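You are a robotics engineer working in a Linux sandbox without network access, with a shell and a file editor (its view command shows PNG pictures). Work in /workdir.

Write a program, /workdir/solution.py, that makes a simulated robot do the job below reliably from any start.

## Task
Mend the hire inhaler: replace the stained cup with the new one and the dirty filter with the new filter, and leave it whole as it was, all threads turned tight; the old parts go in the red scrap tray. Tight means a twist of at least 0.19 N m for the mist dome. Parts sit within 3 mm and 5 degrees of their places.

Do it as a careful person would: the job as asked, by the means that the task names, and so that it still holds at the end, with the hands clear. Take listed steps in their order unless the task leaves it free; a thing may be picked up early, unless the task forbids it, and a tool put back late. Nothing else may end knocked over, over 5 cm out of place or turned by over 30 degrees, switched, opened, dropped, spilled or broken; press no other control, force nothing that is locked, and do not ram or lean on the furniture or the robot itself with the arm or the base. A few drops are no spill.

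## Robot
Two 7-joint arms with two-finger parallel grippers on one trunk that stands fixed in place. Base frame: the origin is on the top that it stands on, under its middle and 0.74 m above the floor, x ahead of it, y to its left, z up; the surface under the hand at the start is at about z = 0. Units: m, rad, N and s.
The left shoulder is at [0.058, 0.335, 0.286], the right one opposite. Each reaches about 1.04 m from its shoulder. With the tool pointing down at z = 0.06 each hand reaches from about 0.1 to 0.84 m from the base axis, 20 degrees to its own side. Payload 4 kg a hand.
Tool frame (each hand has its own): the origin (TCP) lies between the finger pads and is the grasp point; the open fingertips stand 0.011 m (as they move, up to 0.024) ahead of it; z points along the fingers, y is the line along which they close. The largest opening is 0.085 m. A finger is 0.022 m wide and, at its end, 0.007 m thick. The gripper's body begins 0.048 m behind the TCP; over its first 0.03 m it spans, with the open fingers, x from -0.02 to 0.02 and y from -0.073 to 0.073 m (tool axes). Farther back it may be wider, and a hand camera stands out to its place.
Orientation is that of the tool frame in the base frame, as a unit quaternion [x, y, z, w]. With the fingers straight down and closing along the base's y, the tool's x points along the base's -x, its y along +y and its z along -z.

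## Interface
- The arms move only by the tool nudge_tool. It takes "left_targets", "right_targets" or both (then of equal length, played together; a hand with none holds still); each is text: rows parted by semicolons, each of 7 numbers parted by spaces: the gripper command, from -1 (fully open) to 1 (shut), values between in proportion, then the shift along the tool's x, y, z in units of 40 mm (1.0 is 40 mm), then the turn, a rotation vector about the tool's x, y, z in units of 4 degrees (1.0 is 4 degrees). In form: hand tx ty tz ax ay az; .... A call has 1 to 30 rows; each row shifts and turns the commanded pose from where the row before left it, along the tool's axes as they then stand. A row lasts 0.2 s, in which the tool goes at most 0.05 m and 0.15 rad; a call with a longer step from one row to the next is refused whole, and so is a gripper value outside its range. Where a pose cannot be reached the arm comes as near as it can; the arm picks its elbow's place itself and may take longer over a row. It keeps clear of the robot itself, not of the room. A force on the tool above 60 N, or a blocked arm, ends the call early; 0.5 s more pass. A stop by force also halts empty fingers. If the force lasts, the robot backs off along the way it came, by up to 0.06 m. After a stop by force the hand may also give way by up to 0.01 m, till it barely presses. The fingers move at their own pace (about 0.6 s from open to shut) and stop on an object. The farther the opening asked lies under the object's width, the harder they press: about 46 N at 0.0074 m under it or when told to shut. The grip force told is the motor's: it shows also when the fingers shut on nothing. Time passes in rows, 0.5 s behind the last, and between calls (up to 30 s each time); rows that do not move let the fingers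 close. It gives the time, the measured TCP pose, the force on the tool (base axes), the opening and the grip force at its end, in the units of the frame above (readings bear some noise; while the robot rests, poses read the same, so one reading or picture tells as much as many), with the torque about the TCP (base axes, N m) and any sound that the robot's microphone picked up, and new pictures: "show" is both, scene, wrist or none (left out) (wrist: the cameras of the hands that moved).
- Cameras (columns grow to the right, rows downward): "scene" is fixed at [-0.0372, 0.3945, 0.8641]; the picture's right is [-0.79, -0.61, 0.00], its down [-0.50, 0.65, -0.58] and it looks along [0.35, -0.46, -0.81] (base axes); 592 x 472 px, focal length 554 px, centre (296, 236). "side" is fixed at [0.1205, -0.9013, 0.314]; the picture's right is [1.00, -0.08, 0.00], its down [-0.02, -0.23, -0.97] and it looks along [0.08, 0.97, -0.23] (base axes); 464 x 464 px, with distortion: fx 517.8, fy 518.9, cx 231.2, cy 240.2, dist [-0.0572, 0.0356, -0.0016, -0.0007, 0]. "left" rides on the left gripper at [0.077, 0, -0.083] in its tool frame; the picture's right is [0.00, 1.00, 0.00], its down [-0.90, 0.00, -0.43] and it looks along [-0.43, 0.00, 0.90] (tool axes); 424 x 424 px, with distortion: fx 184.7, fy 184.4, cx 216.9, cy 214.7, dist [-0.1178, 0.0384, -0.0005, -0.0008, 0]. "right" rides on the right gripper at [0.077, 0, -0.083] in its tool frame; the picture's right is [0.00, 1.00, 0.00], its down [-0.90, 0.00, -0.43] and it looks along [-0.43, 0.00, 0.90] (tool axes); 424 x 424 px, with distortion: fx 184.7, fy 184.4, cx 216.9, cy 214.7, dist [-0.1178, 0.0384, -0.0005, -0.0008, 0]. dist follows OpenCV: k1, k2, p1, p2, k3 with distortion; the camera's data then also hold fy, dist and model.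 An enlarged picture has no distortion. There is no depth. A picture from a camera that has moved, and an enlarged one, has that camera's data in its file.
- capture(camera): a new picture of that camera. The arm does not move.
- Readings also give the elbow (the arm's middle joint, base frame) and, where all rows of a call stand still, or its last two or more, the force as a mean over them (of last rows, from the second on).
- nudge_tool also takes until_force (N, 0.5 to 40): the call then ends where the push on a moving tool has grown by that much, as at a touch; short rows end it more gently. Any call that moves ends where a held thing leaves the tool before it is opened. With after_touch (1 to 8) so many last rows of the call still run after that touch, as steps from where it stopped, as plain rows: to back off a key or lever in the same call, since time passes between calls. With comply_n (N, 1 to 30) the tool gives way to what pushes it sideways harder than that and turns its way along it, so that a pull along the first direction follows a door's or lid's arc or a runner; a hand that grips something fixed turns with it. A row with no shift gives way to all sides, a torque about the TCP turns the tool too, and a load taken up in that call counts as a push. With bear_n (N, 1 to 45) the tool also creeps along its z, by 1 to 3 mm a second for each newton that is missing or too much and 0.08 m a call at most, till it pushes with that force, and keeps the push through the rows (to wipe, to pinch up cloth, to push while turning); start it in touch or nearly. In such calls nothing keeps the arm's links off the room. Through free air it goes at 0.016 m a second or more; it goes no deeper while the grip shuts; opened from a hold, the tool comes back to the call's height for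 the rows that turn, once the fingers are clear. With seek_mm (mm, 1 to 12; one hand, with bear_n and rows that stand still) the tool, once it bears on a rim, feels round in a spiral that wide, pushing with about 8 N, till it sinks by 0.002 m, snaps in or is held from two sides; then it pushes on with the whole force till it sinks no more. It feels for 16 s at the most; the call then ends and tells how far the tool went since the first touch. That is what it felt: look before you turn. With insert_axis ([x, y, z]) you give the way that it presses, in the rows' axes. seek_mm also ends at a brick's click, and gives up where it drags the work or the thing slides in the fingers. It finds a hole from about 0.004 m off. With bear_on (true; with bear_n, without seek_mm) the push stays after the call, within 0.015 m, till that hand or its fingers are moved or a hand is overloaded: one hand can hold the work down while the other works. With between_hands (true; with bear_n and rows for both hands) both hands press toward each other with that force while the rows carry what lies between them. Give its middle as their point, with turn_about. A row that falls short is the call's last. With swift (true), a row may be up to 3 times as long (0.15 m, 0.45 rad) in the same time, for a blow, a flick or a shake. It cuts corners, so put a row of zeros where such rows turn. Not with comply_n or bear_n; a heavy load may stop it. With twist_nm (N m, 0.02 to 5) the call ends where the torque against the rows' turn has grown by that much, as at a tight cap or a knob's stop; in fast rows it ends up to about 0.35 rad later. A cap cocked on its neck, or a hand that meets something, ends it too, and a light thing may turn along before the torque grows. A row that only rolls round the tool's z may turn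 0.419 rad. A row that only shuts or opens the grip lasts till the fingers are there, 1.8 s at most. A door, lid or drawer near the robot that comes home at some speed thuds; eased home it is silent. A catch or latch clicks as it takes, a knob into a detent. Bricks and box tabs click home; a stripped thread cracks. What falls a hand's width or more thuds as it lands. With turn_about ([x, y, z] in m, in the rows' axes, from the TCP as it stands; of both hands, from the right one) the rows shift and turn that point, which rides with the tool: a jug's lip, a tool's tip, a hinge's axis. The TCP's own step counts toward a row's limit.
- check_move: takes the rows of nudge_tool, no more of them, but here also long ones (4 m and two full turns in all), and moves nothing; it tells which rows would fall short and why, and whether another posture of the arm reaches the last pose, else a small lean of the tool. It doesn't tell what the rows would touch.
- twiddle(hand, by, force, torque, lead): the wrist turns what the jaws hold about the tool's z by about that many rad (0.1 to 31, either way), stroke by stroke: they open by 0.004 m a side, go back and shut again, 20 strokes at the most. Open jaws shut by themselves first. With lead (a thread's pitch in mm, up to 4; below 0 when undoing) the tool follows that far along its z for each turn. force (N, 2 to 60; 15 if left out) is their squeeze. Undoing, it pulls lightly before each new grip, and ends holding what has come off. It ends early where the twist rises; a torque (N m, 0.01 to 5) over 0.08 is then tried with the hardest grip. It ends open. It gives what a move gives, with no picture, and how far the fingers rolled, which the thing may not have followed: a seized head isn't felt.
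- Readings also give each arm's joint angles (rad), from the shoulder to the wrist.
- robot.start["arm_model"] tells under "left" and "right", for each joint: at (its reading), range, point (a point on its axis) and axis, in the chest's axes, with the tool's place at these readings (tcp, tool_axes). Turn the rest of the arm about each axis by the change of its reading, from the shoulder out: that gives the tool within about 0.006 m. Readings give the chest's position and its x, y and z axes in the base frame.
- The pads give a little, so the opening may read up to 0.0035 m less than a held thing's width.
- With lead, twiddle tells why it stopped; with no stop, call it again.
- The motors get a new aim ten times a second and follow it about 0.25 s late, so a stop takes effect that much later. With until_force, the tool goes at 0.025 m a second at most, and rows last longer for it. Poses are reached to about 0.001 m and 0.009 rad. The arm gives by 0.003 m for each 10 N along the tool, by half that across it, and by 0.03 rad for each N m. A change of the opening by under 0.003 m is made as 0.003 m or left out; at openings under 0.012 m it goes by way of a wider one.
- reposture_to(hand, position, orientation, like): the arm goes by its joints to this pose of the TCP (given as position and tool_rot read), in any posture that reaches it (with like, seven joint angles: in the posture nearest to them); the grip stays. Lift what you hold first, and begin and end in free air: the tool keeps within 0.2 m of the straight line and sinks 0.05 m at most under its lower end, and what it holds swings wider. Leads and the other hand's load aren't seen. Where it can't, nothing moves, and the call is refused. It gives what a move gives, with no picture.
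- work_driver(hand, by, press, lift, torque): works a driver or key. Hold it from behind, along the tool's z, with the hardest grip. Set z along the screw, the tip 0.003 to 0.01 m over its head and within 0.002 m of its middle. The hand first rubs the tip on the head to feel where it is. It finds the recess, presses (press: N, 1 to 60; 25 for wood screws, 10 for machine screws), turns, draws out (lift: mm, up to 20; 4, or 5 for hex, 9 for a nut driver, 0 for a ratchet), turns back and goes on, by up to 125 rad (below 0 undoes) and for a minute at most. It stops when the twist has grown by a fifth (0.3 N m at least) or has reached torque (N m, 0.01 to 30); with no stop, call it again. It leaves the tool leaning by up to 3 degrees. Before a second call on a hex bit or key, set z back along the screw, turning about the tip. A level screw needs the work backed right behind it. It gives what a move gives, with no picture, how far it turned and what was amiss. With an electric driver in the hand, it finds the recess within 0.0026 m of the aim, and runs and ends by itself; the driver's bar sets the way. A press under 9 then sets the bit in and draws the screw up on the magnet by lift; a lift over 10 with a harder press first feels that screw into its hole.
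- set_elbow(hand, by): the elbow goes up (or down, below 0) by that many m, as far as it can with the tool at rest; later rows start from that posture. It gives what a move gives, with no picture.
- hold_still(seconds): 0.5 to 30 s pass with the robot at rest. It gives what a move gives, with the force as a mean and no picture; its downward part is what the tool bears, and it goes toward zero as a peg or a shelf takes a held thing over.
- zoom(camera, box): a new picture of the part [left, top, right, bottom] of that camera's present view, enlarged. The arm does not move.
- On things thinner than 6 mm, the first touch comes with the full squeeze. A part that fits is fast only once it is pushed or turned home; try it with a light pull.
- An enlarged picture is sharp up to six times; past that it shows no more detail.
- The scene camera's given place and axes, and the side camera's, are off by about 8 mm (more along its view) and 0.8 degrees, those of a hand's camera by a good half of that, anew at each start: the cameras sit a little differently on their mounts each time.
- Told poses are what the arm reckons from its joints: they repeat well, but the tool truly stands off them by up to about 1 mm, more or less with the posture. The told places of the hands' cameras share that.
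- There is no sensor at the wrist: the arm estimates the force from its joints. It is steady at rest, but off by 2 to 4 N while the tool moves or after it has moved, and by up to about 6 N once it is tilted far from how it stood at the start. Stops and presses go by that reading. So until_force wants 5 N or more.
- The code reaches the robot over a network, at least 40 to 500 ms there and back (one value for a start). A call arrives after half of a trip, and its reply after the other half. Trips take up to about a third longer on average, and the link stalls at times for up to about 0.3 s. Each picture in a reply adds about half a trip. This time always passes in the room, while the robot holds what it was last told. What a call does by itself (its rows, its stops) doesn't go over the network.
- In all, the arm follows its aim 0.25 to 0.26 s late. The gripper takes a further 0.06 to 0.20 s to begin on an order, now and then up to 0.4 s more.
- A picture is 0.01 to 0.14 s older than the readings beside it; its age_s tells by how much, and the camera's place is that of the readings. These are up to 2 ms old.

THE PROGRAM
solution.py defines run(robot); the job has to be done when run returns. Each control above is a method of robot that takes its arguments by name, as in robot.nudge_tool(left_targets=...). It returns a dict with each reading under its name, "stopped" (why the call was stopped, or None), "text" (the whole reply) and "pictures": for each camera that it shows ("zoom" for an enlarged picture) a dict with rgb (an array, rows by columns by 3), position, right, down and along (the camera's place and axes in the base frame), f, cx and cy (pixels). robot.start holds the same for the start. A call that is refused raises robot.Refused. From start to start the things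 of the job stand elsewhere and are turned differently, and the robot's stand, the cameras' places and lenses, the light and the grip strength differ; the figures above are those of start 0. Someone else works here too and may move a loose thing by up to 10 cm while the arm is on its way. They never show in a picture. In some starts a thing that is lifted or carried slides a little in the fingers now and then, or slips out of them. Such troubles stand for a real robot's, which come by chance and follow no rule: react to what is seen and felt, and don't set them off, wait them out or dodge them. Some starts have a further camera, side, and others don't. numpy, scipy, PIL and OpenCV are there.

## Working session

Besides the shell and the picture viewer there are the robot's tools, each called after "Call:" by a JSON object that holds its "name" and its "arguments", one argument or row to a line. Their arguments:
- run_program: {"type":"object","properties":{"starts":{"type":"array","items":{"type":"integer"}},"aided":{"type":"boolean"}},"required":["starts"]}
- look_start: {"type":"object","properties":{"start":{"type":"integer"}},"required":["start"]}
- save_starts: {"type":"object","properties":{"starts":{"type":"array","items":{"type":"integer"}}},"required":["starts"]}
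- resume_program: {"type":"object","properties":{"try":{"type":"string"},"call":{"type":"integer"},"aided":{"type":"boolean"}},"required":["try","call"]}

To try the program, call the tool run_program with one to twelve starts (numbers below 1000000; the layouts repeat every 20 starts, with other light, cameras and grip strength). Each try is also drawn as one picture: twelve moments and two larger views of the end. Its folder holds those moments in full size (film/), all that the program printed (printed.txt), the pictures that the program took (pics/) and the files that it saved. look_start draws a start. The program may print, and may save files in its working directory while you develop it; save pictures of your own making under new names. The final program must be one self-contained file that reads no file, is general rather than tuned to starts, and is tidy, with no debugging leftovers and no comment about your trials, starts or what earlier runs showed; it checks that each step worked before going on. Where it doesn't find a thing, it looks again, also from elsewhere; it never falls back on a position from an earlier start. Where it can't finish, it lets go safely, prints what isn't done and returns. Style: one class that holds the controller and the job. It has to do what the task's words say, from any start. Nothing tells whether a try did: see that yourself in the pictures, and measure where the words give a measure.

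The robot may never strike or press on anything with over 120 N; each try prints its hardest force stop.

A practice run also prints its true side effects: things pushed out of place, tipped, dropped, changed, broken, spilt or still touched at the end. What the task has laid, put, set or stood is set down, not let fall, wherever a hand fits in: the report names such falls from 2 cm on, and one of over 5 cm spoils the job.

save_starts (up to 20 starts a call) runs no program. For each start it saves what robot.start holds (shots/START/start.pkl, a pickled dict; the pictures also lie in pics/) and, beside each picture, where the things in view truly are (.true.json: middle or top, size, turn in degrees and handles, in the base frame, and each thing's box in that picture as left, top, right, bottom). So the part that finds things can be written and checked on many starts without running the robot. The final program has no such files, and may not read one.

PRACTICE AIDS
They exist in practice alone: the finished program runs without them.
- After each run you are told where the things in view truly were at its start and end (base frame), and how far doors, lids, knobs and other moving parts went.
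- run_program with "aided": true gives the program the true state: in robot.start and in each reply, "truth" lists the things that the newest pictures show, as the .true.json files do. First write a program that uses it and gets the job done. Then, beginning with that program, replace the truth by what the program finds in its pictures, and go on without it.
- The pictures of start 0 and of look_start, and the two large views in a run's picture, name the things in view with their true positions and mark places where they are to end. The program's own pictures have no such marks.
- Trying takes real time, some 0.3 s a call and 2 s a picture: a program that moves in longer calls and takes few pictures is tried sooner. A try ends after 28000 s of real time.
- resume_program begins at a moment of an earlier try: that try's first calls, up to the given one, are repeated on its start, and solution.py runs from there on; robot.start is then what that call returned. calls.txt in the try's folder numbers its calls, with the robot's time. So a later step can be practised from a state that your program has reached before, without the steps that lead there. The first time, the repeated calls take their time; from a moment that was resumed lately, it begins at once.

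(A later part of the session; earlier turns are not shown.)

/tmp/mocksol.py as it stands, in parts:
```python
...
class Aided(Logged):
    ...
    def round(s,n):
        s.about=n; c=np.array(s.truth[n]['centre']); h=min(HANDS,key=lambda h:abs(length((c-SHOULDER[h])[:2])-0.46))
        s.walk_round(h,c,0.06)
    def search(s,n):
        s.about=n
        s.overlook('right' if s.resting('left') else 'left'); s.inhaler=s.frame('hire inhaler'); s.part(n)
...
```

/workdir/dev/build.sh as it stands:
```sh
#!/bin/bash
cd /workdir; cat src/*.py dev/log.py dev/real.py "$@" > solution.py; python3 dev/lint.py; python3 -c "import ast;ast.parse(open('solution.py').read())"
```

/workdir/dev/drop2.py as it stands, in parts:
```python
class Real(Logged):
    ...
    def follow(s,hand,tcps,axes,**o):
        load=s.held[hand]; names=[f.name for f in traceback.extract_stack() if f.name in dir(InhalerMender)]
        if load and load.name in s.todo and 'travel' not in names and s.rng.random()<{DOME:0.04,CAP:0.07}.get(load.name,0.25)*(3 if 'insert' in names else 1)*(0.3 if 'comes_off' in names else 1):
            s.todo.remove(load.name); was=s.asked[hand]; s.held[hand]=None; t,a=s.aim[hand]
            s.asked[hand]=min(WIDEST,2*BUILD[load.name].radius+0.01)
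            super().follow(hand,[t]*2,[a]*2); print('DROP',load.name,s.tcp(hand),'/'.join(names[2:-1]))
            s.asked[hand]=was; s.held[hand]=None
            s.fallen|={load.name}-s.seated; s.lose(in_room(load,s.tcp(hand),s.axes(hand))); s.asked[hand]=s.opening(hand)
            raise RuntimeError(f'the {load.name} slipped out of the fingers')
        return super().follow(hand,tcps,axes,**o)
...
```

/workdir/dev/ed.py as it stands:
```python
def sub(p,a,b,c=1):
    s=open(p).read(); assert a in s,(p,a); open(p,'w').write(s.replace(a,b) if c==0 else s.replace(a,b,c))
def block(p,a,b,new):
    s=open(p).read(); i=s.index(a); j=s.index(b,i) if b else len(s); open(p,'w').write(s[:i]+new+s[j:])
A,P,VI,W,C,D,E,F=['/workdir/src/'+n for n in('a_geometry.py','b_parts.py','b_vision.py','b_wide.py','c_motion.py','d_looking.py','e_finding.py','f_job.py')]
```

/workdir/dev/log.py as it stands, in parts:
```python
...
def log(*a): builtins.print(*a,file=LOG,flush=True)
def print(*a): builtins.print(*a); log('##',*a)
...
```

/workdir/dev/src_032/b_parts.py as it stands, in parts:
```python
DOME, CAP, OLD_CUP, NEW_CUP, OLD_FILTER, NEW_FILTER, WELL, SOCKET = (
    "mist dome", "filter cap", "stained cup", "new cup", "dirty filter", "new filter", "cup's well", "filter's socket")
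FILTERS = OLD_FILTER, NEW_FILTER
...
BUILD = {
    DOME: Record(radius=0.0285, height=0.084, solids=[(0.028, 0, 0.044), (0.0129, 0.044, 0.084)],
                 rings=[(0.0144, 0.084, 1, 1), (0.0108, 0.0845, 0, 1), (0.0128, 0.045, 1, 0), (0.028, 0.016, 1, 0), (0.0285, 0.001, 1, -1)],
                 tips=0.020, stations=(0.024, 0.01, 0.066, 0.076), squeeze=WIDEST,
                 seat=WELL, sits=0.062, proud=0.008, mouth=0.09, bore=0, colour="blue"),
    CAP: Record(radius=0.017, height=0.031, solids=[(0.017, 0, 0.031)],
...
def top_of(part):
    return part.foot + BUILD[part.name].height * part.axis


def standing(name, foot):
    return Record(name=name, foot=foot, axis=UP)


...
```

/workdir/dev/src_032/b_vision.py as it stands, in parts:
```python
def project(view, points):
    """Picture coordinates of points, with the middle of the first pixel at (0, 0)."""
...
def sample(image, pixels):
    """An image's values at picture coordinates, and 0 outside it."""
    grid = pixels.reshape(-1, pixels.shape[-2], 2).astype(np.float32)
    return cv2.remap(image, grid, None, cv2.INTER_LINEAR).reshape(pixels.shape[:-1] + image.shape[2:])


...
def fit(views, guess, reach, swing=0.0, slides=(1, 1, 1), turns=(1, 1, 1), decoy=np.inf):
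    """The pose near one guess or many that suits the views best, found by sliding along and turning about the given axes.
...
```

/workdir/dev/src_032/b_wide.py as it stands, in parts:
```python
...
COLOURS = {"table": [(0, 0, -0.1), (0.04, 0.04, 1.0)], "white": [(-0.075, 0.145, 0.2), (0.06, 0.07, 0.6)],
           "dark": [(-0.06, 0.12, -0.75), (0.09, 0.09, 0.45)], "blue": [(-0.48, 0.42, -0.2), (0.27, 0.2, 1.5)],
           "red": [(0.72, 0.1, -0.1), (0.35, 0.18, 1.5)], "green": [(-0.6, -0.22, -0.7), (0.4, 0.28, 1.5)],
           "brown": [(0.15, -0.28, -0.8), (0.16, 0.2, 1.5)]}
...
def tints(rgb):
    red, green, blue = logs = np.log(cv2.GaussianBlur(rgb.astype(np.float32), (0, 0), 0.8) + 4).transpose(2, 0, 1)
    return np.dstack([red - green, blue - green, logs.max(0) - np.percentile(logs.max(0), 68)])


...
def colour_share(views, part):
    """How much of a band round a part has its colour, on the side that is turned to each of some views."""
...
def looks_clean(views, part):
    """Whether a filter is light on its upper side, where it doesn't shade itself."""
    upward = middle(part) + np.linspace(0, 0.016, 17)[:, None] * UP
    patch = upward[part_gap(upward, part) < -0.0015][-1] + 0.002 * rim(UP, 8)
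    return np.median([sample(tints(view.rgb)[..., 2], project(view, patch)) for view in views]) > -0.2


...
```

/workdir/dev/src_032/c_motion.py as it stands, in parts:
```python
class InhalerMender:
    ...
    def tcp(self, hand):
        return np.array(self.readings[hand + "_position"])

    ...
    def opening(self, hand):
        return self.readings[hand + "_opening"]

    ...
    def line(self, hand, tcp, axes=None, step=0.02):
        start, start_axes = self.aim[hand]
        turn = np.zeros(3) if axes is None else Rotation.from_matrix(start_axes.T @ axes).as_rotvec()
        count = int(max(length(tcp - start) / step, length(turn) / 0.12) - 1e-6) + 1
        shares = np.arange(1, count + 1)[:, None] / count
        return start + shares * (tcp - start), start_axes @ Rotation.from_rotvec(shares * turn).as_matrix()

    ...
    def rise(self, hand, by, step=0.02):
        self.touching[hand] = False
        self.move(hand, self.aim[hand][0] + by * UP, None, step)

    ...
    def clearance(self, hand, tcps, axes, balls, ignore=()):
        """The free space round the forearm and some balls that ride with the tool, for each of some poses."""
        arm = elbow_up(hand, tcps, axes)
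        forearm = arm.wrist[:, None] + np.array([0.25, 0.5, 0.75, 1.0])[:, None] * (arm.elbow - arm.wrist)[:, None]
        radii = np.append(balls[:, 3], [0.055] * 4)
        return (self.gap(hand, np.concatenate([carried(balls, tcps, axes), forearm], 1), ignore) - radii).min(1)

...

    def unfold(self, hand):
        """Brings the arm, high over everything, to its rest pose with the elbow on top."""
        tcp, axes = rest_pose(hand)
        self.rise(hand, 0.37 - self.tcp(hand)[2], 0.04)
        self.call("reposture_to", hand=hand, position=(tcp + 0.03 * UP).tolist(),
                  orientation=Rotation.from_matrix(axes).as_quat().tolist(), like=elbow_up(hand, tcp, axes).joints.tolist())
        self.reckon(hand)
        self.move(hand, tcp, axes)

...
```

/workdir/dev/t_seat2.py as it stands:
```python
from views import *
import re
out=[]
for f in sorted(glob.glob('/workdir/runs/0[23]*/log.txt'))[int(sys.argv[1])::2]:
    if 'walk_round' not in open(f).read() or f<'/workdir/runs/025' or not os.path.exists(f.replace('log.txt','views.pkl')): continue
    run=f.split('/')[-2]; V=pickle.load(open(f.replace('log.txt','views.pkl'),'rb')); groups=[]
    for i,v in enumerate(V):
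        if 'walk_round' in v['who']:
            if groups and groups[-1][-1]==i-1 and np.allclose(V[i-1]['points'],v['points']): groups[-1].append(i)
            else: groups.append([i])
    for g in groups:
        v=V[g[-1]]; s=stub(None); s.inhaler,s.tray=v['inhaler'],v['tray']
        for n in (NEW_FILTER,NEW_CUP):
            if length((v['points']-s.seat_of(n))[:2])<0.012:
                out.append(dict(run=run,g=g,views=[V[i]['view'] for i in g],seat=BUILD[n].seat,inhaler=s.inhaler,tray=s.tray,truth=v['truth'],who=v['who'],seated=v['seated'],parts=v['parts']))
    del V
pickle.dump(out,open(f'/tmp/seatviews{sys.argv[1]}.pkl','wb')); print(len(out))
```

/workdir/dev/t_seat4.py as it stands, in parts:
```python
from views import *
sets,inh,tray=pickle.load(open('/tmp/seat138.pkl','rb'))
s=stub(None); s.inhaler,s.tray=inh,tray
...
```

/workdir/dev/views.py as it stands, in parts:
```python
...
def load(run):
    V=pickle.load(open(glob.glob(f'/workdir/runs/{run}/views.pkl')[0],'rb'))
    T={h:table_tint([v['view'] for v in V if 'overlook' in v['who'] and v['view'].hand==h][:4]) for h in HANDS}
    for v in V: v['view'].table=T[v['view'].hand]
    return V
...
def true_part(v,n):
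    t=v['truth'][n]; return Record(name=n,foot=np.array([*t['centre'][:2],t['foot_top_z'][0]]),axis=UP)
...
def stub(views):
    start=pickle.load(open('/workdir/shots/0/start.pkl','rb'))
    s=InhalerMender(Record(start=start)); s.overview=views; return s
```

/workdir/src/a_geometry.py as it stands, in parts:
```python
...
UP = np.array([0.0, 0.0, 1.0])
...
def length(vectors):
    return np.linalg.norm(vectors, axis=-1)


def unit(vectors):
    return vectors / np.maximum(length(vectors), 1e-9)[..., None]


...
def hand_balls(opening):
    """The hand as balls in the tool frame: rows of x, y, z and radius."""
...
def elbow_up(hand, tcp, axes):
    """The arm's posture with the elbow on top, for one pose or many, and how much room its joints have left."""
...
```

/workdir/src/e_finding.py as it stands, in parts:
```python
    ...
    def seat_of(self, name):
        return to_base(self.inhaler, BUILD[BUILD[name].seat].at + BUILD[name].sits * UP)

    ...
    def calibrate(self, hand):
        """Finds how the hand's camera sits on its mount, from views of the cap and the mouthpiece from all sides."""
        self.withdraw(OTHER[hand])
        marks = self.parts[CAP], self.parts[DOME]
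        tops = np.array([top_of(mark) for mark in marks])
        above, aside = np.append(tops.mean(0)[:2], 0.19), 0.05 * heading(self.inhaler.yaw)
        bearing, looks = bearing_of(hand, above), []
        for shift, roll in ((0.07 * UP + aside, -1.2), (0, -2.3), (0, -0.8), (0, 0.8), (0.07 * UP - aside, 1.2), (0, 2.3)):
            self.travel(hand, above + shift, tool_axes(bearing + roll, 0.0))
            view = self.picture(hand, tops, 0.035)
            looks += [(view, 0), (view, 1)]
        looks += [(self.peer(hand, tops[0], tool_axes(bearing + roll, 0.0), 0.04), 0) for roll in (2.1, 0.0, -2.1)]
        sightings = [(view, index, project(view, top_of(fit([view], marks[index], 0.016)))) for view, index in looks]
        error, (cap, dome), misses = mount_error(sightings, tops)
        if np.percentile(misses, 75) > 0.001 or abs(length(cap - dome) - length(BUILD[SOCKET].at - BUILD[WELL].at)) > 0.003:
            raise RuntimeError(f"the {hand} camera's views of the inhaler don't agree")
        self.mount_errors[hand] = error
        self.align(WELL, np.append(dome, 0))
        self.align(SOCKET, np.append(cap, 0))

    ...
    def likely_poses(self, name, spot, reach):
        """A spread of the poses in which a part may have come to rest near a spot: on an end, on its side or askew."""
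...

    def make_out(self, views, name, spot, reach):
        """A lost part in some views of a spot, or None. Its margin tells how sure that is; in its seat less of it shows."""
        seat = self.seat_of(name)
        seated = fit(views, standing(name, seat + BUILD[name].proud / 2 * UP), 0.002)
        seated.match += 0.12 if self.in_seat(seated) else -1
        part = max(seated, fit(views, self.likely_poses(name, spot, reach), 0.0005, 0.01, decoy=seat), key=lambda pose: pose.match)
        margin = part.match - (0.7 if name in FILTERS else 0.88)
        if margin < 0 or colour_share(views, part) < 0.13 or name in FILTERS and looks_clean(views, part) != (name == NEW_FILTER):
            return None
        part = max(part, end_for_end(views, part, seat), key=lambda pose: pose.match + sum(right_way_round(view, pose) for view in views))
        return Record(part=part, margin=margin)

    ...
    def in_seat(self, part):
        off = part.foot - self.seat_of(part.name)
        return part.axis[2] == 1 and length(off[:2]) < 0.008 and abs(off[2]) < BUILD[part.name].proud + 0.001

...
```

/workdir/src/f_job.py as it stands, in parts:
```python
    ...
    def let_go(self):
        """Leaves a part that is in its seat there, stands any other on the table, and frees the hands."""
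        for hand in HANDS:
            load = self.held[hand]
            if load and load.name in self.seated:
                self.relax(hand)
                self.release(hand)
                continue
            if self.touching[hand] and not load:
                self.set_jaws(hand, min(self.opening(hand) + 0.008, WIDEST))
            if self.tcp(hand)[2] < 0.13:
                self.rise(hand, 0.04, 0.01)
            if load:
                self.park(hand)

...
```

```bash
cd /workdir/dev && cat > t_mp.py <<'E'
from views import *
for f in sorted(glob.glob('/workdir/runs/0[23]*/log.txt')):
    t=open(f).read()
    if 'mist dome slipped' not in t or not os.path.exists(f.replace('log.txt','views.pkl')): continue
    V=pickle.load(open(f.replace('log.txt','views.pkl'),'rb'))
    L=[(round(length(np.subtract(v['truth']['mouthpiece']['centre'],v['truth'][DOME]['centre']))*1e3),v['truth']['mouthpiece']['tilt']-v['truth'][DOME]['tilt']) for v in V if 'mouthpiece' in v['fresh'] and DOME in v['fresh']]
    print(f.split('/')[-2],L[-1:] ,max(L) if L else None)
E
OMP_NUM_THREADS=1 python3 t_mp.py; cd ..; awk '/^## DROP new filter/{f=1} f' runs/034_start100/log.txt | grep -v 'overlook\|walk_round\|picture\|LOCATE' | head -48 | sed -E 's/ q=\[[^]]*\]//; s/ gf=[0-9.]+//; s/ T=\[[^]]*\]//' | cut -c1-200
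```

```text
022_start62 [(36, 0)] (37, 0)
022_start64 [(36, 0)] (36, 0)
022_start78 [(35, 0)] (36, 0)
024_start102 [(36, 0)] (36, 0)
024_start103 [(36, 0)] (36, 0)
024_start104 [(36, 0)] (37, 0)
024_start105 [(36, 0)] (36, 0)
024_start109 [(36, 0)] (36, 0)
024_start110 [(36, 0)] (36, 0)
024_start111 [(36, 0)] (37, 0)
025_start102 [(37, 0)] (37, 0)
025_start104 [(36, 0)] (36, 0)
025_start105 [(37, 0)] (37, 0)
025_start109 [(37, 0)] (37, 0)
025_start111 [(36, 0)] (36, 0)
026_start103 [(37, 2)] (38, -3)
026_start104 [(36, 1)] (37, 0)
026_start105 [(36, 0)] (36, 0)
026_start109 [(36, 0)] (36, 0)
026_start110 [(37, 0)] (37, 0)
026_start111 [(36, 0)] (36, 0)
028_start103 [(36, 0)] (37, 0)
028_start104 [(36, 0)] (37, 0)
028_start105 [(36, 0)] (36, 0)
028_start112 [(36, 0)] (37, 0)
028_start114 [(36, 0)] (37, 0)
028_start115 [(36, 0)] (36, 0)
028_start116 [(36, 0)] (37, 0)
028_start117 [(36, 0)] (37, 0)
031_start105 [(36, 0)] (36, 0)
031_start110 [(36, 0)] (36, 0)
031_start117 [(36, 0)] (36, 0)
031_start202 [(36, 0)] (36, 0)
031_start206 [(36, 0)] (36, 0)
031_start209 [(38, 7)] (38, 8)
031_start213 [(36, 0)] (37, 0)
031_start218 [(36, 0)] (36, 0)
033_start138 [(36, 0)] (36, 0)
034_start101 [(36, 0)] (37, 0)
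034_start102 [(36, 0)] (36, 0)
034_start103 [(36, 0)] (37, 0)
034_start109 [(36, 0)] (36, 0)
034_start111 [(36, 0)] (36, 0)
034_start112 [(36, 0)] (37, 0)
034_start136 [(38, 6)] (38, 8)
## DROP new filter [ 0.33   -0.0397  0.1131] install/insert/move
## Trouble: the new filter slipped out of the fingers.
418 let_go/rise t=848 r p=[ 0.3297 -0.04    0.1534] y=49.9 l=-0.3 F=[1.3, 0.0, -0.6] o=0.0272  
   FIT find/make_out new filter m=0.00 moved [0.4, 2.4, -0.3] tilt 0 err ([-1.2, 1.3, 1.9], 16)
   FIT find/make_out new filter m=0.51 moved [0.0183 0.3283 0.0083] tilt 94 err ([-375.6, 214.5, 201.6], 16)
   FIT find/make_out new filter m=0.55 moved [2.6, -4.4, -1.8] tilt 0 err ([2.2, -2.1, -0.0], 16)
   FIT find/make_out new filter m=0.57 moved [ 0.3263 -0.0461  0.0833] tilt 164 err ([-0.1, -0.0, -0.9], 16)
   FIT find/make_out new filter m=0.00 moved [0.7, -2.3, -0.2] tilt 0 err ([2.3, -0.3, 1.1], 16)
   FIT find/make_out new filter m=0.50 moved [ 0.0207 -0.3285  0.007 ] tilt 93 err ([11.5, -410.8, 59.8], 16)
   FIT find/make_out new filter m=0.56 moved [2.5, -4.2, -0.8] tilt 0 err ([2.1, -1.9, 0.9], 16)
   FIT find/make_out new filter m=0.61 moved [ 0.326  -0.046   0.0829] tilt 164 err ([0.2, 0.1, -0.6], 16)
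   FIT find/make_out new filter m=0.60 moved [2.9, -3.8, -1.0] tilt 0 err ([2.5, -1.5, 0.7], 16)
   FIT find/make_out new filter m=0.42 moved [ 0.3805 -0.0537  0.0758] tilt 93 err ([-48.0, -6.7, 11.0], 16)
   SHARE 0.72
   FIT make_out/end_for_end new filter m=0.64 moved [0.9, -0.8, -1.6] tilt 163 err ([0.2, 0.1, -0.3], 16)
## FOUND new filter True (array([ 0.327, -0.045,  0.067]), array([0., 0., 1.])) true ([0.329, -0.043, 0.069], 16)
507 install/take_for_seat/aim_at/examine/peer/travel t=1092 l p=[ 0.3007 -0.0133  0.1228] y=-50.1 l=0.2 F=[0.9, -0.1, 1.4] o=0.0295  
   FIT examine/recognise new filter m=0.73 moved [3.3, -2.8, -0.0] tilt 0 err ([3.5, -0.2, 1.5], 16)
510 install/take_for_seat/grasp/travel t=1095 l p=[ 0.3319 -0.0448  0.1266] y=-50.1 l=0.2 F=[-0.9, 0.2, 0.7] o=0.0295  
511 install/take_for_seat/grasp t=1096 l p=[ 0.3308 -0.0457  0.1121] y=-50.1 l=0.2 F=[-0.4, 0.1, 0.6] o=0.0295  
   FIT grasp/recognise new filter m=0.59 moved [6.7, -2.1, -0.0] tilt 0 err ([10.2, -2.2, 1.5], 16)
513 install/take_for_seat/grasp t=1098 l p=[ 0.3347 -0.0472  0.1111] y=-50.1 l=0.2 F=[-0.7, -0.4, 1.3] o=0.0295  
514 install/take_for_seat/grasp/lower t=1100 l p=[ 0.3344 -0.0473  0.0922] y=-50.1 l=0.2 F=[-0.2, 0.4, 2.1] o=0.0295 {'until_force': 7} 
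515 install/take_for_seat/grasp/set_jaws t=1102 l p=[ 0.3343 -0.0473  0.0926] y=-50.1 l=0.2 F=[-0.2, 0.3, 2.2] o=0.0132  
516 install/lift/rise t=1105 l p=[ 0.3345 -0.0473  0.1413] y=-50.1 l=0.2 F=[-0.5, -1.0, 0.2] o=0.0132  
518 install/insert/measure_seat/peer/travel t=1108 l p=[0.2819 0.013  0.1511] y=-50.1 l=0.1 F=[0.1, -0.4, 1.4] o=0.0132  
   FIT insert/measure_seat filter's socket m=1.01 moved [-4.4, -2.0, 0.0] tilt 0 err [-0.3, -0.0, 0.0]
   FIT insert/measure_load new filter m=0.90 moved [-0.0, 0.0, -13.2] tilt 0 err ([7.1, -0.5, -15.2], 2)
522 install/insert/travel t=1112 l p=[ 0.3303 -0.0408  0.1045] y=-50.1 l=0.2 F=[-0.7, 1.2, 6.4] o=0.0132  
523 install/insert t=1113 l p=[ 0.3317 -0.0419  0.1038] y=-50.1 l=0.1 F=[-1.9, 3.1, 18.6] o=0.0132  
524 install/insert t=1114 l p=[ 0.3363 -0.0485  0.0976] y=-50.1 l=-1.4 F=[7.7, -7.1, 18.8] o=0.0127  
   FIT insert/measure_load new filter m=0.71 moved [0.2, -0.0, -6.5] tilt 2 err ([8.6, -0.7, -19.0], 39)
526 install/insert/lower t=1117 l p=[ 0.3373 -0.0497  0.0937] y=-50.1 l=-1.5 F=[-0.6, 0.1, 1.1] o=0.0132 {'until_force': 9} ["stopped in row 3 (left hand): the force on the tool changed by as much as 
527 install/insert/lower/gives_way t=1118 l p=[ 0.337  -0.0492  0.0907] y=-50.1 l=-1.5 F=[0.3, -0.6, 2.4] o=0.0132  
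528 install/insert/lower t=1120 l p=[ 0.3372 -0.0495  0.0906] y=-50.1 l=-1.5 F=[0.2, -0.6, 2.9] o=0.0132 {'until_force': 9} ["stopped in row 3 (left hand): the force on the tool changed by as much as 
529 install/insert/lower/gives_way t=1121 l p=[ 0.3371 -0.0494  0.0905] y=-50.1 l=-1.5 F=[-1.1, 1.5, 10.4] o=0.0132  
530 install/insert/lower/ease t=1122 l p=[ 0.3371 -0.0492  0.0904] y=-50.1 l=-1.5 F=[0.3, -0.7, 2.6] o=0.0132  
531 install/insert/rise t=1124 l p=[ 0.3367 -0.0493  0.104 ] y=-50.1 l=-1.5 F=[-0.4, -0.7, -0.2] o=0.0132  
## Trouble: the hand can't bring the new filter to its seat.
532 let_go/rise t=1126 l p=[ 0.3364 -0.0489  0.1438] y=-50.1 l=-1.5 F=[-1.0, 0.3, 0.1] o=0.0132  
## Trouble: there is no room to set the new filter down.
## Trouble: there is no room to set the new filter down.
## Trouble: there is no room to set the new filter down.
533 unload/lower t=1131 l p=[ 0.3368 -0.049   0.0901] y=-50.1 l=-1.5 F=[0.3, -1.2, 1.5] o=0.0132 {'until_force': 6} ["stopped in row 16 (left hand): the force on the tool changed by as much as was ask
534 unload/lower/gives_way t=1132 l p=[ 0.3368 -0.0491  0.09  ] y=-50.1 l=-1.5 F=[-0.7, 0.3, 7.3] o=0.0132  
535 unload/lower/ease t=1133 l p=[ 0.3368 -0.049   0.0901] y=-50.1 l=-1.5 F=[0.3, -1.3, 1.4] o=0.0132  
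536 unload/release/set_jaws t=1135 l p=[ 0.3368 -0.049   0.0899] y=-50.1 l=-1.5 F=[0.1, -1.1, 1.1] o=0.0304  
537 unload/release/rise t=1136 l p=[ 0.3364 -0.0487  0.1206] y=-50.1 l=-1.5 F=[-1.1, -1.2, 0.3] o=0.0304  
```

```bash
cd /workdir/dev && (OMP_NUM_THREADS=1 python3 t_seat2.py 0 & OMP_NUM_THREADS=1 python3 t_seat2.py 1; wait); cat > t_seat3.py <<'E'
from views import *
G=sum((pickle.load(open(f'/tmp/seatviews{k}.pkl','rb')) for k in (0,1)),[])
sets,inh,tray=pickle.load(open('/tmp/seat138.pkl','rb'))
G+=[dict(run='138',g=[0],views=v,seat=SOCKET,inhaler=inh,tray=tray,truth={},seated=[NEW_FILTER]) for v in sets[:1]]
for g in G[int(sys.argv[1])::2]:
    s=stub(None); s.inhaler,s.tray=g['inhaler'],g['tray']; line=''
    names=(NEW_FILTER,OLD_FILTER,CAP) if g['seat']==SOCKET else (NEW_CUP,DOME)
    for n in names:
        if n!=OLD_FILTER: q=fit(g['views'],standing(n,s.seat_of(n)+BUILD[n].proud/2*UP),0.003,0.3); u=None
        off=(q.foot-s.seat_of(n))*1e3; t=g['truth'].get(n); there=t and length((t['centre']-s.seat_of(n))[:2])<0.01
        if q.match>0.55 and colour_share(g['views'],q)>0.1 and (n not in FILTERS or looks_clean(g['views'],q)==(n==NEW_FILTER)):
            u=u or fit(g['views'],standing(n,s.seat_of(n)+BUILD[n].proud/2*UP),0.003)
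            print(n.replace(' ','_'),'%.2f up %.2f sh %.2f'%(q.match,u.match,colour_share(g['views'],q)),off.round(1),round(np.degrees(np.arccos(q.axis[2]))),g['run'][1:3],g['run'][-3:],g['g'][0],('TRUE',t['tilt']) if there else '',flush=True)
E
(OMP_NUM_THREADS=1 python3 t_seat3.py 0 > /tmp/a0 & OMP_NUM_THREADS=1 python3 t_seat3.py 1 > /tmp/a1; wait); sort -k1,1 -k2,2n /tmp/a0 /tmp/a1 | awk '$2<1.4 || $4<1.4'
```

```text
77
74
dirty_filter 0.67 up 0.42 sh 0.17 [-2.  -5.8  0.6] 28 26 106 101 
dirty_filter 0.67 up 0.44 sh 0.12 [-3.4 -6.4  0.1] 28 26 100 281 
dirty_filter 0.67 up 0.44 sh 0.13 [-5.   5.3  0.8] 30 28 108 171 
dirty_filter 0.68 up 0.43 sh 0.16 [-2.5 -6.5  0.5] 28 28 100 104 
dirty_filter 0.68 up 0.44 sh 0.12 [-2.9 -5.2  0.1] 29 28 108 223 
dirty_filter 0.69 up 0.38 sh 0.22 [-4.  -5.2 -0.7] 27 31 110 107 
dirty_filter 0.69 up 0.42 sh 0.13 [-4.3 -4.6 -0.3] 28 34 109 88 
dirty_filter 0.70 up 0.40 sh 0.11 [-1.6  2.3 10.8] 24 31 211 132 
dirty_filter 0.85 up 0.37 sh 0.12 [-3.7 -4.5 -0.3] 27 28 108 206 
dirty_filter 0.85 up 0.48 sh 0.12 [-4.4  2.   1.4] 26 26 100 242 
dirty_filter 0.87 up 0.52 sh 0.15 [-4.8 -4.5  0.7] 29 28 108 180 
dirty_filter 0.88 up 0.45 sh 0.12 [-4.  -5.8  0.1] 27 26 100 265 
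dirty_filter 0.88 up 0.47 sh 0.13 [-4.  -5.9 -0.3] 27 26 100 178 
dirty_filter 0.89 up 0.43 sh 0.13 [-2.2 -6.8  0.2] 26 26 100 200 
dirty_filter 0.89 up 0.45 sh 0.12 [-4.7 -4.7  0.6] 29 34 109 100 
dirty_filter 0.89 up 0.49 sh 0.11 [-4.3 -5.3  0.1] 26 26 100 290 
dirty_filter 0.90 up 0.47 sh 0.13 [-2.5 -6.6 -0.5] 27 26 100 155 
dirty_filter 0.90 up 0.55 sh 0.14 [-4.5 -4.5 -0.1] 26 28 117 163 
dirty_filter 0.91 up 0.52 sh 0.10 [-2.7 -6.6 -0.5] 27 26 100 293 
dirty_filter 0.91 up 0.53 sh 0.16 [-3.4 -5.4  0.1] 27 31 117 110 
dirty_filter 0.91 up 0.55 sh 0.23 [-4.3 -4.7 -0.8] 26 28 117 215 
filter_cap 0.57 up 0.43 sh 0.77 [-9.1 11.6 -1.2] 25 31 207 59 
filter_cap 0.83 up 0.43 sh 1.00 [ 1.4 -1.2  7.1] 38 31 202 56 
mist_dome 0.89 up 0.89 sh 0.94 [ 0.  -0.6 -0.9] 0 31 211 205 ('TRUE', 0)
mist_dome 0.93 up 0.92 sh 0.93 [-0.8 -0.2 -1.4] 1 31 211 147 ('TRUE', 0)
mist_dome 0.96 up 0.96 sh 0.92 [-0.4 -0.3 -0.3] 0 31 211 176 ('TRUE', 0)
mist_dome 0.98 up 0.98 sh 0.93 [-0.3 -0.4 -0.7] 0 31 211 260 ('TRUE', 0)
mist_dome 1.00 up 0.99 sh 0.92 [-0.  -0.1 -1. ] 0 31 211 234 ('TRUE', 0)
mist_dome 1.01 up 1.01 sh 0.93 [-0.3 -0.5 -0.7] 0 31 211 289 ('TRUE', 0)
mist_dome 1.02 up 1.03 sh 0.94 [-0.2 -0.2 -0.9] 0 31 211 118 ('TRUE', 0)
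mist_dome 1.03 up 1.03 sh 0.94 [-1.  -0.3 -0.8] 0 26 100 152 ('TRUE', 0)
mist_dome 1.03 up 1.03 sh 0.97 [ 0.1 -0.1 -0.5] 0 34 109 103 ('TRUE', 0)
mist_dome 1.17 up 0.94 sh 0.54 [-1.5  6.1  6.5] 8 34 136 86 ('TRUE', 0)
mist_dome 1.22 up 0.95 sh 0.58 [ 4.4 -2.2  1.9] 6 34 136 106 ('TRUE', 0)
mist_dome 1.28 up 1.28 sh 0.81 [ 0.8  0.3 -0.4] 0 34 101 36 ('TRUE', 0)
mist_dome 1.31 up 1.31 sh 0.73 [ 0.3 -0.5 -0.5] 0 34 102 36 ('TRUE', 0)
mist_dome 1.34 up 1.33 sh 0.82 [0.6 0.6 4. ] 0 34 103 55 ('TRUE', 0)
mist_dome 1.35 up 1.35 sh 0.79 [ 1.5 -0.9  0.2] 0 34 111 36 ('TRUE', 0)
mist_dome 1.37 up 1.37 sh 0.84 [ 0.5 -0.2 -0.1] 0 34 109 36 ('TRUE', 0)
mist_dome 1.39 up 1.38 sh 0.85 [-0.3  0.2  4.4] 0 34 112 71 ('TRUE', 0)
new_cup 0.65 up 0.64 sh 0.35 [-0.2  0.1  0.8] 1 34 109 103 ('TRUE', 0)
new_cup 0.66 up 0.65 sh 0.26 [0.9 2.2 0.9] 3 31 211 205 ('TRUE', 0)
new_cup 0.68 up 0.68 sh 0.15 [-1.1  0.1  0.7] 0 26 100 152 ('TRUE', 0)
new_cup 0.70 up 0.68 sh 0.27 [ 0.9 -0.1  1.1] 1 31 211 176 ('TRUE', 0)
new_cup 0.71 up 0.69 sh 0.27 [0.7 0.3 1.1] 1 31 211 260 ('TRUE', 0)
new_cup 0.71 up 0.70 sh 0.28 [ 0.7 -0.3  0.3] 1 31 211 289 ('TRUE', 0)
new_cup 0.72 up 0.68 sh 0.27 [0.3 0.9 0.3] 2 31 211 147 ('TRUE', 0)
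new_cup 0.72 up 0.69 sh 0.26 [-0.4  1.1  0.2] 3 31 211 118 ('TRUE', 0)
new_cup 0.72 up 0.69 sh 0.27 [0.4 1.  0.2] 2 31 211 234 ('TRUE', 0)
new_cup 0.73 up 0.70 sh 0.13 [-0.4  0.7  0.8] 2 34 136 106 ('TRUE', 0)
new_cup 0.78 up 0.77 sh 0.12 [0.1 0.1 0.4] 2 34 136 86 ('TRUE', 0)
new_cup 0.80 up 0.80 sh 0.16 [-0.9  0.2  0.5] 1 34 112 71 ('TRUE', 0)
new_filter 0.67 up 0.39 sh 0.14 [-5.3 -4.4  0.6] 28 31 110 132 
new_filter 0.68 up 0.41 sh 0.42 [ 1.9 -0.9  8.5] 26 31 206 114 
new_filter 0.68 up 0.45 sh 0.36 [-2.1  2.7  6.5] 27 28 108 120 
new_filter 0.69 up 0.43 sh 0.39 [-1.7 -1.5  8. ] 24 34 101 102 
new_filter 0.69 up 0.66 sh 0.69 [-0.4  0.3 -0. ] 2 34 106 105 ('TRUE', 0)
new_filter 0.70 up 0.42 sh 0.44 [-1.1 -2.5  8.7] 26 26 100 172 
new_filter 0.70 up 0.44 sh 0.40 [-3.   1.6  7.8] 28 28 108 249 
new_filter 0.70 up 0.46 sh 0.41 [-1.1 -2.4  8.1] 25 26 100 217 
new_filter 0.70 up 0.46 sh 0.42 [-1.1 -2.4  8.7] 26 26 100 194 
new_filter 0.70 up 0.66 sh 0.60 [ 3.8 -3.  -0.7] 10 34 136 132 ('TRUE', 0)
new_filter 0.71 up 0.42 sh 0.38 [-2.1  0.7  8. ] 25 28 101 104 
new_filter 0.71 up 0.42 sh 0.40 [-1.3 -1.5  8.9] 25 34 102 90 
new_filter 0.71 up 0.44 sh 0.36 [-0.9  1.4  7.4] 23 28 117 179 
new_filter 0.71 up 0.44 sh 0.38 [-0.6  0.8  8.1] 23 31 117 154 
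new_filter 0.71 up 0.44 sh 0.42 [-1.1 -2.6  8.5] 26 26 100 259 
new_filter 0.71 up 0.67 sh 0.62 [5.  2.2 0.2] 10 34 112 113 ('TRUE', 0)
new_filter 0.72 up 0.40 sh 0.36 [-0.9 -1.1  8. ] 23 31 117 98 
new_filter 0.72 up 0.40 sh 0.36 [-1.3 -0.8  8.1] 23 28 117 206 
new_filter 0.72 up 0.42 sh 0.33 [-1.3 -0.8  7.5] 23 28 117 154 
new_filter 0.73 up 0.42 sh 0.36 [-1.4 -0.5  7.9] 23 28 117 257 
new_filter 0.73 up 0.72 sh 0.64 [-1.6 -1.6 -0.2] 5 34 138 81 ('TRUE', 0)
new_filter 0.74 up 0.40 sh 0.36 [-1.2 -0.7  7.7] 24 28 117 98 
new_filter 0.74 up 0.41 sh 0.34 [-0.9 -0.9  7.9] 23 31 117 126 
new_filter 0.74 up 0.41 sh 0.34 [-1.1 -0.8  7.5] 23 28 117 232 
new_filter 0.75 up 0.73 sh 0.60 [ 5.   0.3 -0.3] 10 38 138 0 
new_filter 0.75 up 0.75 sh 0.62 [ 0.9 -0.2 -0.2] 1 34 109 136 ('TRUE', 0)
new_filter 0.79 up 0.74 sh 0.65 [4.6 1.3 0.6] 10 34 104 96 ('TRUE', 0)
new_filter 0.82 up 0.55 sh 0.68 [1.7 0.3 4.4] 16 34 100 93 ('TRUE', 16)
new_filter 0.86 up 0.41 sh 0.17 [-5.4  5.1  0.7] 30 28 108 154 
new_filter 0.86 up 0.56 sh 0.81 [1.7 0.6 4.2] 17 34 100 99 ('TRUE', 16)
new_filter 0.87 up 0.40 sh 0.15 [-5.   4.1 -0.1] 28 28 108 255 
new_filter 0.89 up 0.44 sh 0.63 [-1.8  2.6 10. ] 29 28 108 103 
new_filter 0.89 up 0.59 sh 0.80 [2.  0.5 3.9] 17 34 100 102 ('TRUE', 16)
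new_filter 0.90 up 0.48 sh 0.19 [-6.  -3.1  2.2] 31 28 108 232 
```

```bash
cd /workdir/dev && python3 - <<'E'
from ed import *
block(E,"    def make_out(self","        margin = part.match",'''    def make_out(self, views, name, spot, reach):
        """A lost part in some views of a spot, or None. Its margin tells how sure that is; in its seat less of it shows."""
        seat = self.seat_of(name)
        straight, askew = (fit(views, standing(name, seat + BUILD[name].proud / 2 * UP), 0.003, swing) for swing in (0.0, 0.3))
        straight.match += 0.12 if self.in_seat(straight) else -1
        askew.match += 0 if askew.axis[2] > np.cos(0.35) else -1
        loose = fit(views, self.likely_poses(name, spot, reach), 0.0005, 0.01, decoy=seat)
        part = max(straight, askew, loose, key=lambda pose: pose.match)
''')
sub(F,'''            if self.tcp(hand)[2] < 0.13:
                self.rise(hand, 0.04, 0.01)
''','''            self.back_off(hand)
''')
sub(C,'''    def unfold(self, hand):''','''    def back_off(self, hand):
        """Goes straight up, as far as there is room, till the fingers are over whatever may stand between them."""
        self.touching[hand] = False
        if self.tcp(hand)[2] < 0.2:
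            tcps, axes = self.line(hand, np.append(self.aim[hand][0][:2], 0.21), step=0.01)
            free = (self.clearance(hand, tcps, axes, hand_balls(self.opening(hand))) > 0) & (elbow_up(hand, tcps, axes).room > 0)
            count = 4 + np.append(free[4:], False).argmin()
            self.follow(hand, tcps[:count], axes[:count])

    def unfold(self, hand):''')
E
cd ..; awk '/^## DROP dirty/{f=1} f' runs/034_start109/log.txt | grep  'FIT\|SHARE\|^##' | head -34 | cut -c1-170;  grep -B12 -A40 'neither hand' runs/034_start103/log.txt | grep -v 'overlook\|walk_round\|picture\|LOCATE' | sed -E 's/ q=\[[^]]*\]//; s/ gf=[0-9.]+//; s/ T=\[[^]]*\]//' | cut -c1-200
```

```text
## DROP dirty filter [ 0.4022 -0.2044  0.0422] scrap/set_down/lower/ease/move
## Trouble: the dirty filter slipped out of the fingers.
   FIT find/make_out dirty filter m=0.00 moved [1.1, 2.1, -0.6] tilt 0 err ([-211.7, 31.5, 24.7], 0)
   FIT find/make_out dirty filter m=1.53 moved [ 0.402  -0.2046  0.0332] tilt 179 err ([0.2, -0.3, -1.3], 0)
   SHARE 0.01
   FIT find/make_out dirty filter m=0.35 moved [2.6, 0.4, 8.6] tilt 0 err ([-203.1, -62.9, 30.5], 0)
   FIT find/make_out dirty filter m=0.45 moved [0.3976 0.0136 0.0855] tilt 153 err ([-209.2, -67.4, 17.3], 0)
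   FIT find/make_out dirty filter m=0.00 moved [1.2, 2.0, -0.6] tilt 0 err ([-209.4, 44.3, 24.4], 0)
   FIT find/make_out dirty filter m=0.53 moved [ 0.3863 -0.2477  0.0314] tilt 106 err ([44.1, 21.8, -26.3], 0)
   FIT find/make_out dirty filter m=0.00 moved [1.4, 1.9, -0.7] tilt 0 err ([-204.9, 62.4, 23.2], 0)
   FIT find/make_out dirty filter m=0.45 moved [ 0.4545 -0.2329  0.0293] tilt 174 err ([15.6, -56.3, -2.8], 0)
   FIT find/make_out dirty filter m=0.00 moved [1.1, 2.1, -0.5] tilt 0 err ([-212.0, 30.0, 23.9], 0)
   FIT find/make_out dirty filter m=1.63 moved [ 0.4023 -0.2045  0.0332] tilt 180 err ([0.1, -0.3, -1.4], 0)
   SHARE 0.01
   FIT find/make_out dirty filter m=0.37 moved [1.4, 0.7, 4.2] tilt 0 err ([-202.9, -66.6, 26.9], 0)
   FIT find/make_out dirty filter m=0.63 moved [0.3845 0.0006 0.0491] tilt 27 err ([-202.0, -66.0, 28.2], 0)
   FIT find/make_out dirty filter m=0.24 moved [0.5, -4.4, 6.1] tilt 0 err ([-194.2, -96.8, 24.3], 0)
   FIT find/make_out dirty filter m=0.63 moved [0.4435 0.1146 0.0679] tilt 92 err ([-270.0, -199.4, 45.5], 0)
## FOUND dirty filter False None true ([0.402, -0.204, 0.018], 0)
## Trouble: the dirty filter is not to be found.
   FIT find/make_out dirty filter m=0.00 moved [1.1, 2.1, -0.5] tilt 0 err ([-212.1, 28.9, 24.7], 0)
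   FIT find/make_out dirty filter m=1.52 moved [ 0.4021 -0.2046  0.0048] tilt 0 err ([0.3, -0.2, -0.9], 0)
   SHARE 0.24
   FIT make_out/end_for_end dirty filter m=1.52 moved [-0.1, 0.1, -0.0] tilt 180 err ([0.3, -0.2, -1.0], 0)
## FOUND dirty filter False (array([ 0.402, -0.205,  0.018]), array([0., 0., 1.])) true ([0.402, -0.204, 0.018], 0)
   FIT examine/recognise dirty filter m=1.71 moved [0.1, 0.2, -0.0] tilt 0 err ([-0.5, 0.3, 0.0], 0)
   FIT grasp/recognise dirty filter m=1.30 moved [-0.6, -0.1, -0.0] tilt 0 err ([-1.1, 0.2, -0.0], 0)
   FIT examine/recognise dirty filter m=1.72 moved [0.2, 0.3, 0.0] tilt 0 err ([-0.9, 0.0, -0.0], 0)
   FIT examine/recognise new filter m=1.62 moved [0.2, -2.4, 0.0] tilt 0 err ([-0.4, -0.2, 0.0], 0)
   FIT grasp/recognise new filter m=0.96 moved [-0.3, 0.1, -0.0] tilt 0 err ([-0.7, -0.1, 0.0], 0)
   FIT insert/measure_seat filter's socket m=1.00 moved [-0.7, 0.5, 0.0] tilt 0 err [0.4, 0.5, -0.0]
   FIT insert/measure_load new filter m=1.00 moved [0.0, 0.0, 0.3] tilt 0 err ([-0.4, 0.8, -0.0], 0)
## DROP new filter [0.3882 0.007  0.1147] install/insert/move
## Trouble: the new filter slipped out of the fingers.
415 scrap/set_down/travel t=712 l p=[ 0.2061 -0.2965  0.0705] y=30.1 l=1.2 F=[0.7, 0.6, -0.3] o=0.0129  
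416 scrap/set_down t=713 l p=[ 0.2061 -0.2969  0.0631] y=30.1 l=0.7 F=[0.9, -0.9, 0.4] o=0.0129  
417 scrap/set_down/lower t=716 l p=[ 0.2064 -0.2964  0.0321] y=30.1 l=0.7 F=[-0.2, 0.7, 2.4] o=0.0133 {'until_force': 6} ["stopped in row 10 (left hand): the force on the tool changed by as much as wa
418 scrap/set_down/lower/gives_way t=716 l p=[ 0.2067 -0.297   0.0321] y=30.2 l=0.7 F=[-0.4, 1.6, 6.4] o=0.0133  
419 scrap/set_down/lower/ease t=718 l p=[ 0.2072 -0.296   0.0322] y=30.1 l=0.8 F=[0.3, 0.1, 1.4] o=0.0129  
420 scrap/set_down/release/set_jaws t=719 l p=[ 0.2065 -0.2967  0.0318] y=30.1 l=0.6 F=[0.9, 0.2, 1.3] o=0.03  
421 scrap/set_down/release/rise t=720 l p=[ 0.2071 -0.2966  0.064 ] y=30.1 l=0.7 F=[0.1, 0.2, -0.1] o=0.03  
423 scrap/examine/peer/travel t=722 l p=[ 0.2267 -0.2845  0.1144] y=30.1 l=0.5 F=[-1.0, 0.9, 0.8] o=0.03  
   FIT examine/recognise dirty filter m=1.50 moved [-1.3, 0.5, 0.0] tilt 90 err ([-0.7, 0.2, 0.5], 90)
## Trouble: neither hand could get at the new filter.
425 let_go/rise t=748 l p=[ 0.2267 -0.2841  0.1547] y=30.1 l=0.5 F=[-0.4, -1.1, -0.2] o=0.03  
   FIT find/make_out new filter m=0.00 moved [-1.5, 1.9, 0.4] tilt 0 err ([194.3, 174.9, -128.6], 0)
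   FIT find/make_out new filter m=1.29 moved [0.0792 0.2262 0.0289] tilt 179 err ([0.3, 0.6, -1.0], 0)
   SHARE 0.49
   FIT make_out/end_for_end new filter m=1.29 moved [-0.3, 0.1, 0.2] tilt 0 err ([0.2, 0.6, -0.9], 0)
## FOUND new filter False (array([0.079, 0.226, 0.014]), array([0., 0., 1.])) true ([0.079, 0.227, 0.014], 0)
464 install/take_for_seat/aim_at/examine/peer/travel t=830 r p=[0.0381 0.1157 0.1756] y=17.6 l=16.3 F=[0.1, -1.8, -0.5] o=0.0303  
465 install/take_for_seat/aim_at/examine/peer/travel t=832 r p=[0.0805 0.225  0.1067] y=-40.1 l=14.9 F=[1.2, -0.2, 0.5] o=0.0303  
   FIT examine/recognise new filter m=1.23 moved [-0.2, 0.3, 0.1] tilt 0 err ([0.4, 0.8, -0.1], 0)
468 install/take_for_seat/grasp/travel t=834 r p=[0.0825 0.2232 0.0741] y=-40.0 l=15.0 F=[-0.3, -1.3, 0.2] o=0.0303  
469 install/take_for_seat/grasp t=835 r p=[0.0818 0.2232 0.0595] y=-40.0 l=15.0 F=[0.2, -0.7, -0.4] o=0.0303  
```

```bash
cd /workdir && for n in "dirty filter" "new filter" "stained cup" "new cup" "filter cap" "mist dome"; do echo "== $n"; cat runs/02[68]_*/log.txt runs/03*/log.txt | grep -A1 -E "FIT find/(find|make_out) $n" | python3 -c "
import sys,re,numpy as np
L=sys.stdin.read().split('\n'); T=[];F=[]
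for a,b in zip(L,L[1:]):
    if 'SHARE' in b and 'FIT' in a:
        m=float(re.search(r'm=(\S+)',a)[1]); t=int(re.search(r'tilt (\d+)',a)[1]); e=re.search(r'err \(\[([^]]*)\]',a)
        ok=e and np.linalg.norm(eval(e[1]))<(35 if 'dome' in a else 6)
        (T if ok else F).append((float(b.split()[1]),m,t))
print('true',len(T),sorted(T)[:9],'min m',sorted(x[1] for x in T)[:6]); print('false',len(F),sorted(F,key=lambda x:-x[1])[:12])
"; done
```

```text
== dirty filter
true 44 [(0.01, 1.53, 179), (0.01, 1.53, 180), (0.01, 1.63, 180), (0.1, 1.54, 0), (0.16, 1.6, 0), (0.2, 1.47, 1), (0.22, 1.49, 0), (0.24, 1.52, 0), (0.24, 1.63, 0)] min m [0.76, 0.76, 0.76, 0.76, 0.8, 0.8]
false 11 [(0.76, 1.36, 127), (0.53, 1.24, 179), (0.63, 0.91, 29), (0.61, 0.9, 31), (0.57, 0.87, 30), (0.27, 0.87, 151), (0.3, 0.87, 152), (0.58, 0.86, 28), (0.54, 0.85, 29), (0.79, 0.71, 152), (0.0, 0.7, 78)]
== new filter
true 36 [(0.22, 1.02, 179), (0.49, 1.29, 179), (0.52, 1.27, 1), (0.54, 1.27, 1), (0.61, 0.91, 2), (0.62, 0.5, 1), (0.62, 0.92, 1), (0.63, 0.46, 10), (0.63, 0.93, 2)] min m [0.44, 0.44, 0.46, 0.48, 0.5, 0.54]
false 47 [(0.99, 1.29, 91), (0.88, 1.24, 92), (0.04, 1.17, 180), (0.01, 1.16, 1), (0.04, 1.14, 180), (0.02, 1.13, 0), (0.01, 1.11, 1), (0.01, 1.11, 2), (0.04, 1.1, 179), (0.0, 1.05, 157), (0.66, 1.03, 150), (0.0, 1.01, 158)]
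== stained cup
true 23 [(0.37, 1.69, 0), (0.39, 1.76, 0), (0.4, 1.65, 0), (0.4, 1.66, 0), (0.41, 1.38, 1), (0.41, 1.61, 1), (0.41, 1.65, 1), (0.42, 1.59, 0), (0.42, 1.77, 0)] min m [1.1, 1.22, 1.25, 1.38, 1.49, 1.51]
false 2 [(0.0, 1.69, 0), (0.36, 1.26, 180)]
== new cup
true 29 [(0.63, 1.13, 180), (0.83, 1.62, 0), (0.86, 1.68, 0), (0.86, 1.74, 1), (0.88, 1.24, 179), (0.88, 1.75, 0), (0.89, 1.36, 91), (0.89, 1.68, 0), (0.9, 1.28, 90)] min m [1.13, 1.17, 1.19, 1.22, 1.23, 1.24]
false 3 [(0.94, 1.73, 0), (0.94, 1.3, 179), (0.96, 1.27, 180)]
== filter cap
true 32 [(0.32, 1.63, 180), (0.39, 1.54, 180), (0.53, 1.64, 180), (0.65, 1.66, 180), (0.71, 1.66, 180), (0.82, 1.17, 0), (0.86, 1.63, 180), (0.9, 1.56, 0), (0.9, 1.65, 180)] min m [1.08, 1.16, 1.17, 1.18, 1.19, 1.19]
false 11 [(0.67, 1.66, 179), (0.82, 1.65, 180), (0.56, 1.57, 179), (0.55, 1.57, 179), (0.55, 1.54, 179), (0.54, 1.54, 179), (0.55, 1.53, 179), (0.53, 1.52, 179), (0.54, 1.5, 180), (0.54, 1.48, 180), (0.53, 1.48, 180)]
== mist dome
true 51 [(0.55, 1.24, 0), (0.63, 1.38, 0), (0.68, 1.41, 0), (0.68, 1.51, 0), (0.7, 1.51, 0), (0.73, 1.06, 0), (0.75, 1.49, 0), (0.79, 1.1, 0), (0.8, 0.97, 6)] min m [0.92, 0.97, 1.03, 1.06, 1.08, 1.09]
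false 2 [(0.95, 0.92, 8), (0.98, 0.9, 14)]
```

```bash
cd /workdir/dev && cat > t_dark.py <<'E'
from views import *
for f in sorted(glob.glob('/workdir/runs/03[14]_*/log.txt')):
    if 'FOUND dirty' not in open(f).read(): continue
    V=pickle.load(open(f.replace('log.txt','views.pkl'),'rb'))
    vs=[v for v in V if 'walk_round' in v['who'] and OLD_FILTER in v['fresh'] and v['truth'][OLD_FILTER]['tilt']==0 and length((v['points']-v['truth'][OLD_FILTER]['centre'])[:2])<0.02 and v['truth'][OLD_FILTER]['centre'][2]<0.03][:3]
    if not vs: continue
    p=true_part(vs[0],OLD_FILTER); views=[v['view'] for v in vs]; out=[]
    for lv in (0.007,0.021):
        out.append(np.median([sample(tints(v.rgb),project(v,(p.foot+lv*UP+0.008*unit((v.position-p.foot)*[1,1,0]))[None]))[0]-v.table for v in views],axis=0))
    q=Record(name=OLD_FILTER,foot=top_of(p),axis=-UP); r=[]
    for c in ([(-0.06, 0.12, -0.75), (0.09, 0.09, 0.45)],[(0.07, 0.12, -0.8), (0.22, 0.09, 0.55)]):
        COLOURS['dark']=c; r+=[colour_share(views,p),colour_share(views,q)]
    print(f.split('/')[-2],p.foot[2],*out,np.array(r))
E
OMP_NUM_THREADS=1 python3 t_dark.py
```

```text
031_start202 0.0 [-0.03  0.09 -0.97] [-0.03  0.1  -0.82] [0.68 0.51 0.66 0.55]
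034_start101 0.004 [ 0.19  0.16 -0.69] [ 0.08  0.14 -0.6 ] [0.1  0.02 0.64 0.59]
034_start102 0.004 [ 0.23  0.14 -0.66] [ 0.09  0.14 -0.54] [0.05 0.   0.65 0.47]
034_start104 0.004 [ 0.14  0.15 -0.8 ] [ 0.    0.13 -0.58] [0.32 0.01 0.82 0.73]
034_start107 0.004 [ 0.17  0.12 -0.83] [ 0.03  0.14 -0.64] [0.15 0.   0.79 0.53]
034_start109 0.004 [ 0.16  0.15 -0.8 ] [ 0.05  0.15 -0.6 ] [0.17 0.   0.8  0.59]
034_start111 0.004 [ 0.16  0.14 -0.78] [ 0.02  0.13 -0.61] [0.33 0.   0.84 0.68]
034_start112 0.004 [ 0.17  0.15 -0.82] [ 0.02  0.12 -0.55] [0.14 0.01 0.8  0.53]
```

```bash
cd /workdir/dev && python3 - <<'E'
from ed import *
sub(W,'[(-0.06, 0.12, -0.75), (0.09, 0.09, 0.45)]','[(0.07, 0.12, -0.8), (0.22, 0.09, 0.55)]')
E
sed -i "s/{DOME:0.04,CAP:0.07}.get(load.name,0.25)/{DOME:0.1,CAP:0.09}.get(load.name,0.25)*(0.15 if 'screw' in names else 1)/" drop2.py; ./build.sh dev/drop2.py
```

```text
unused run
```

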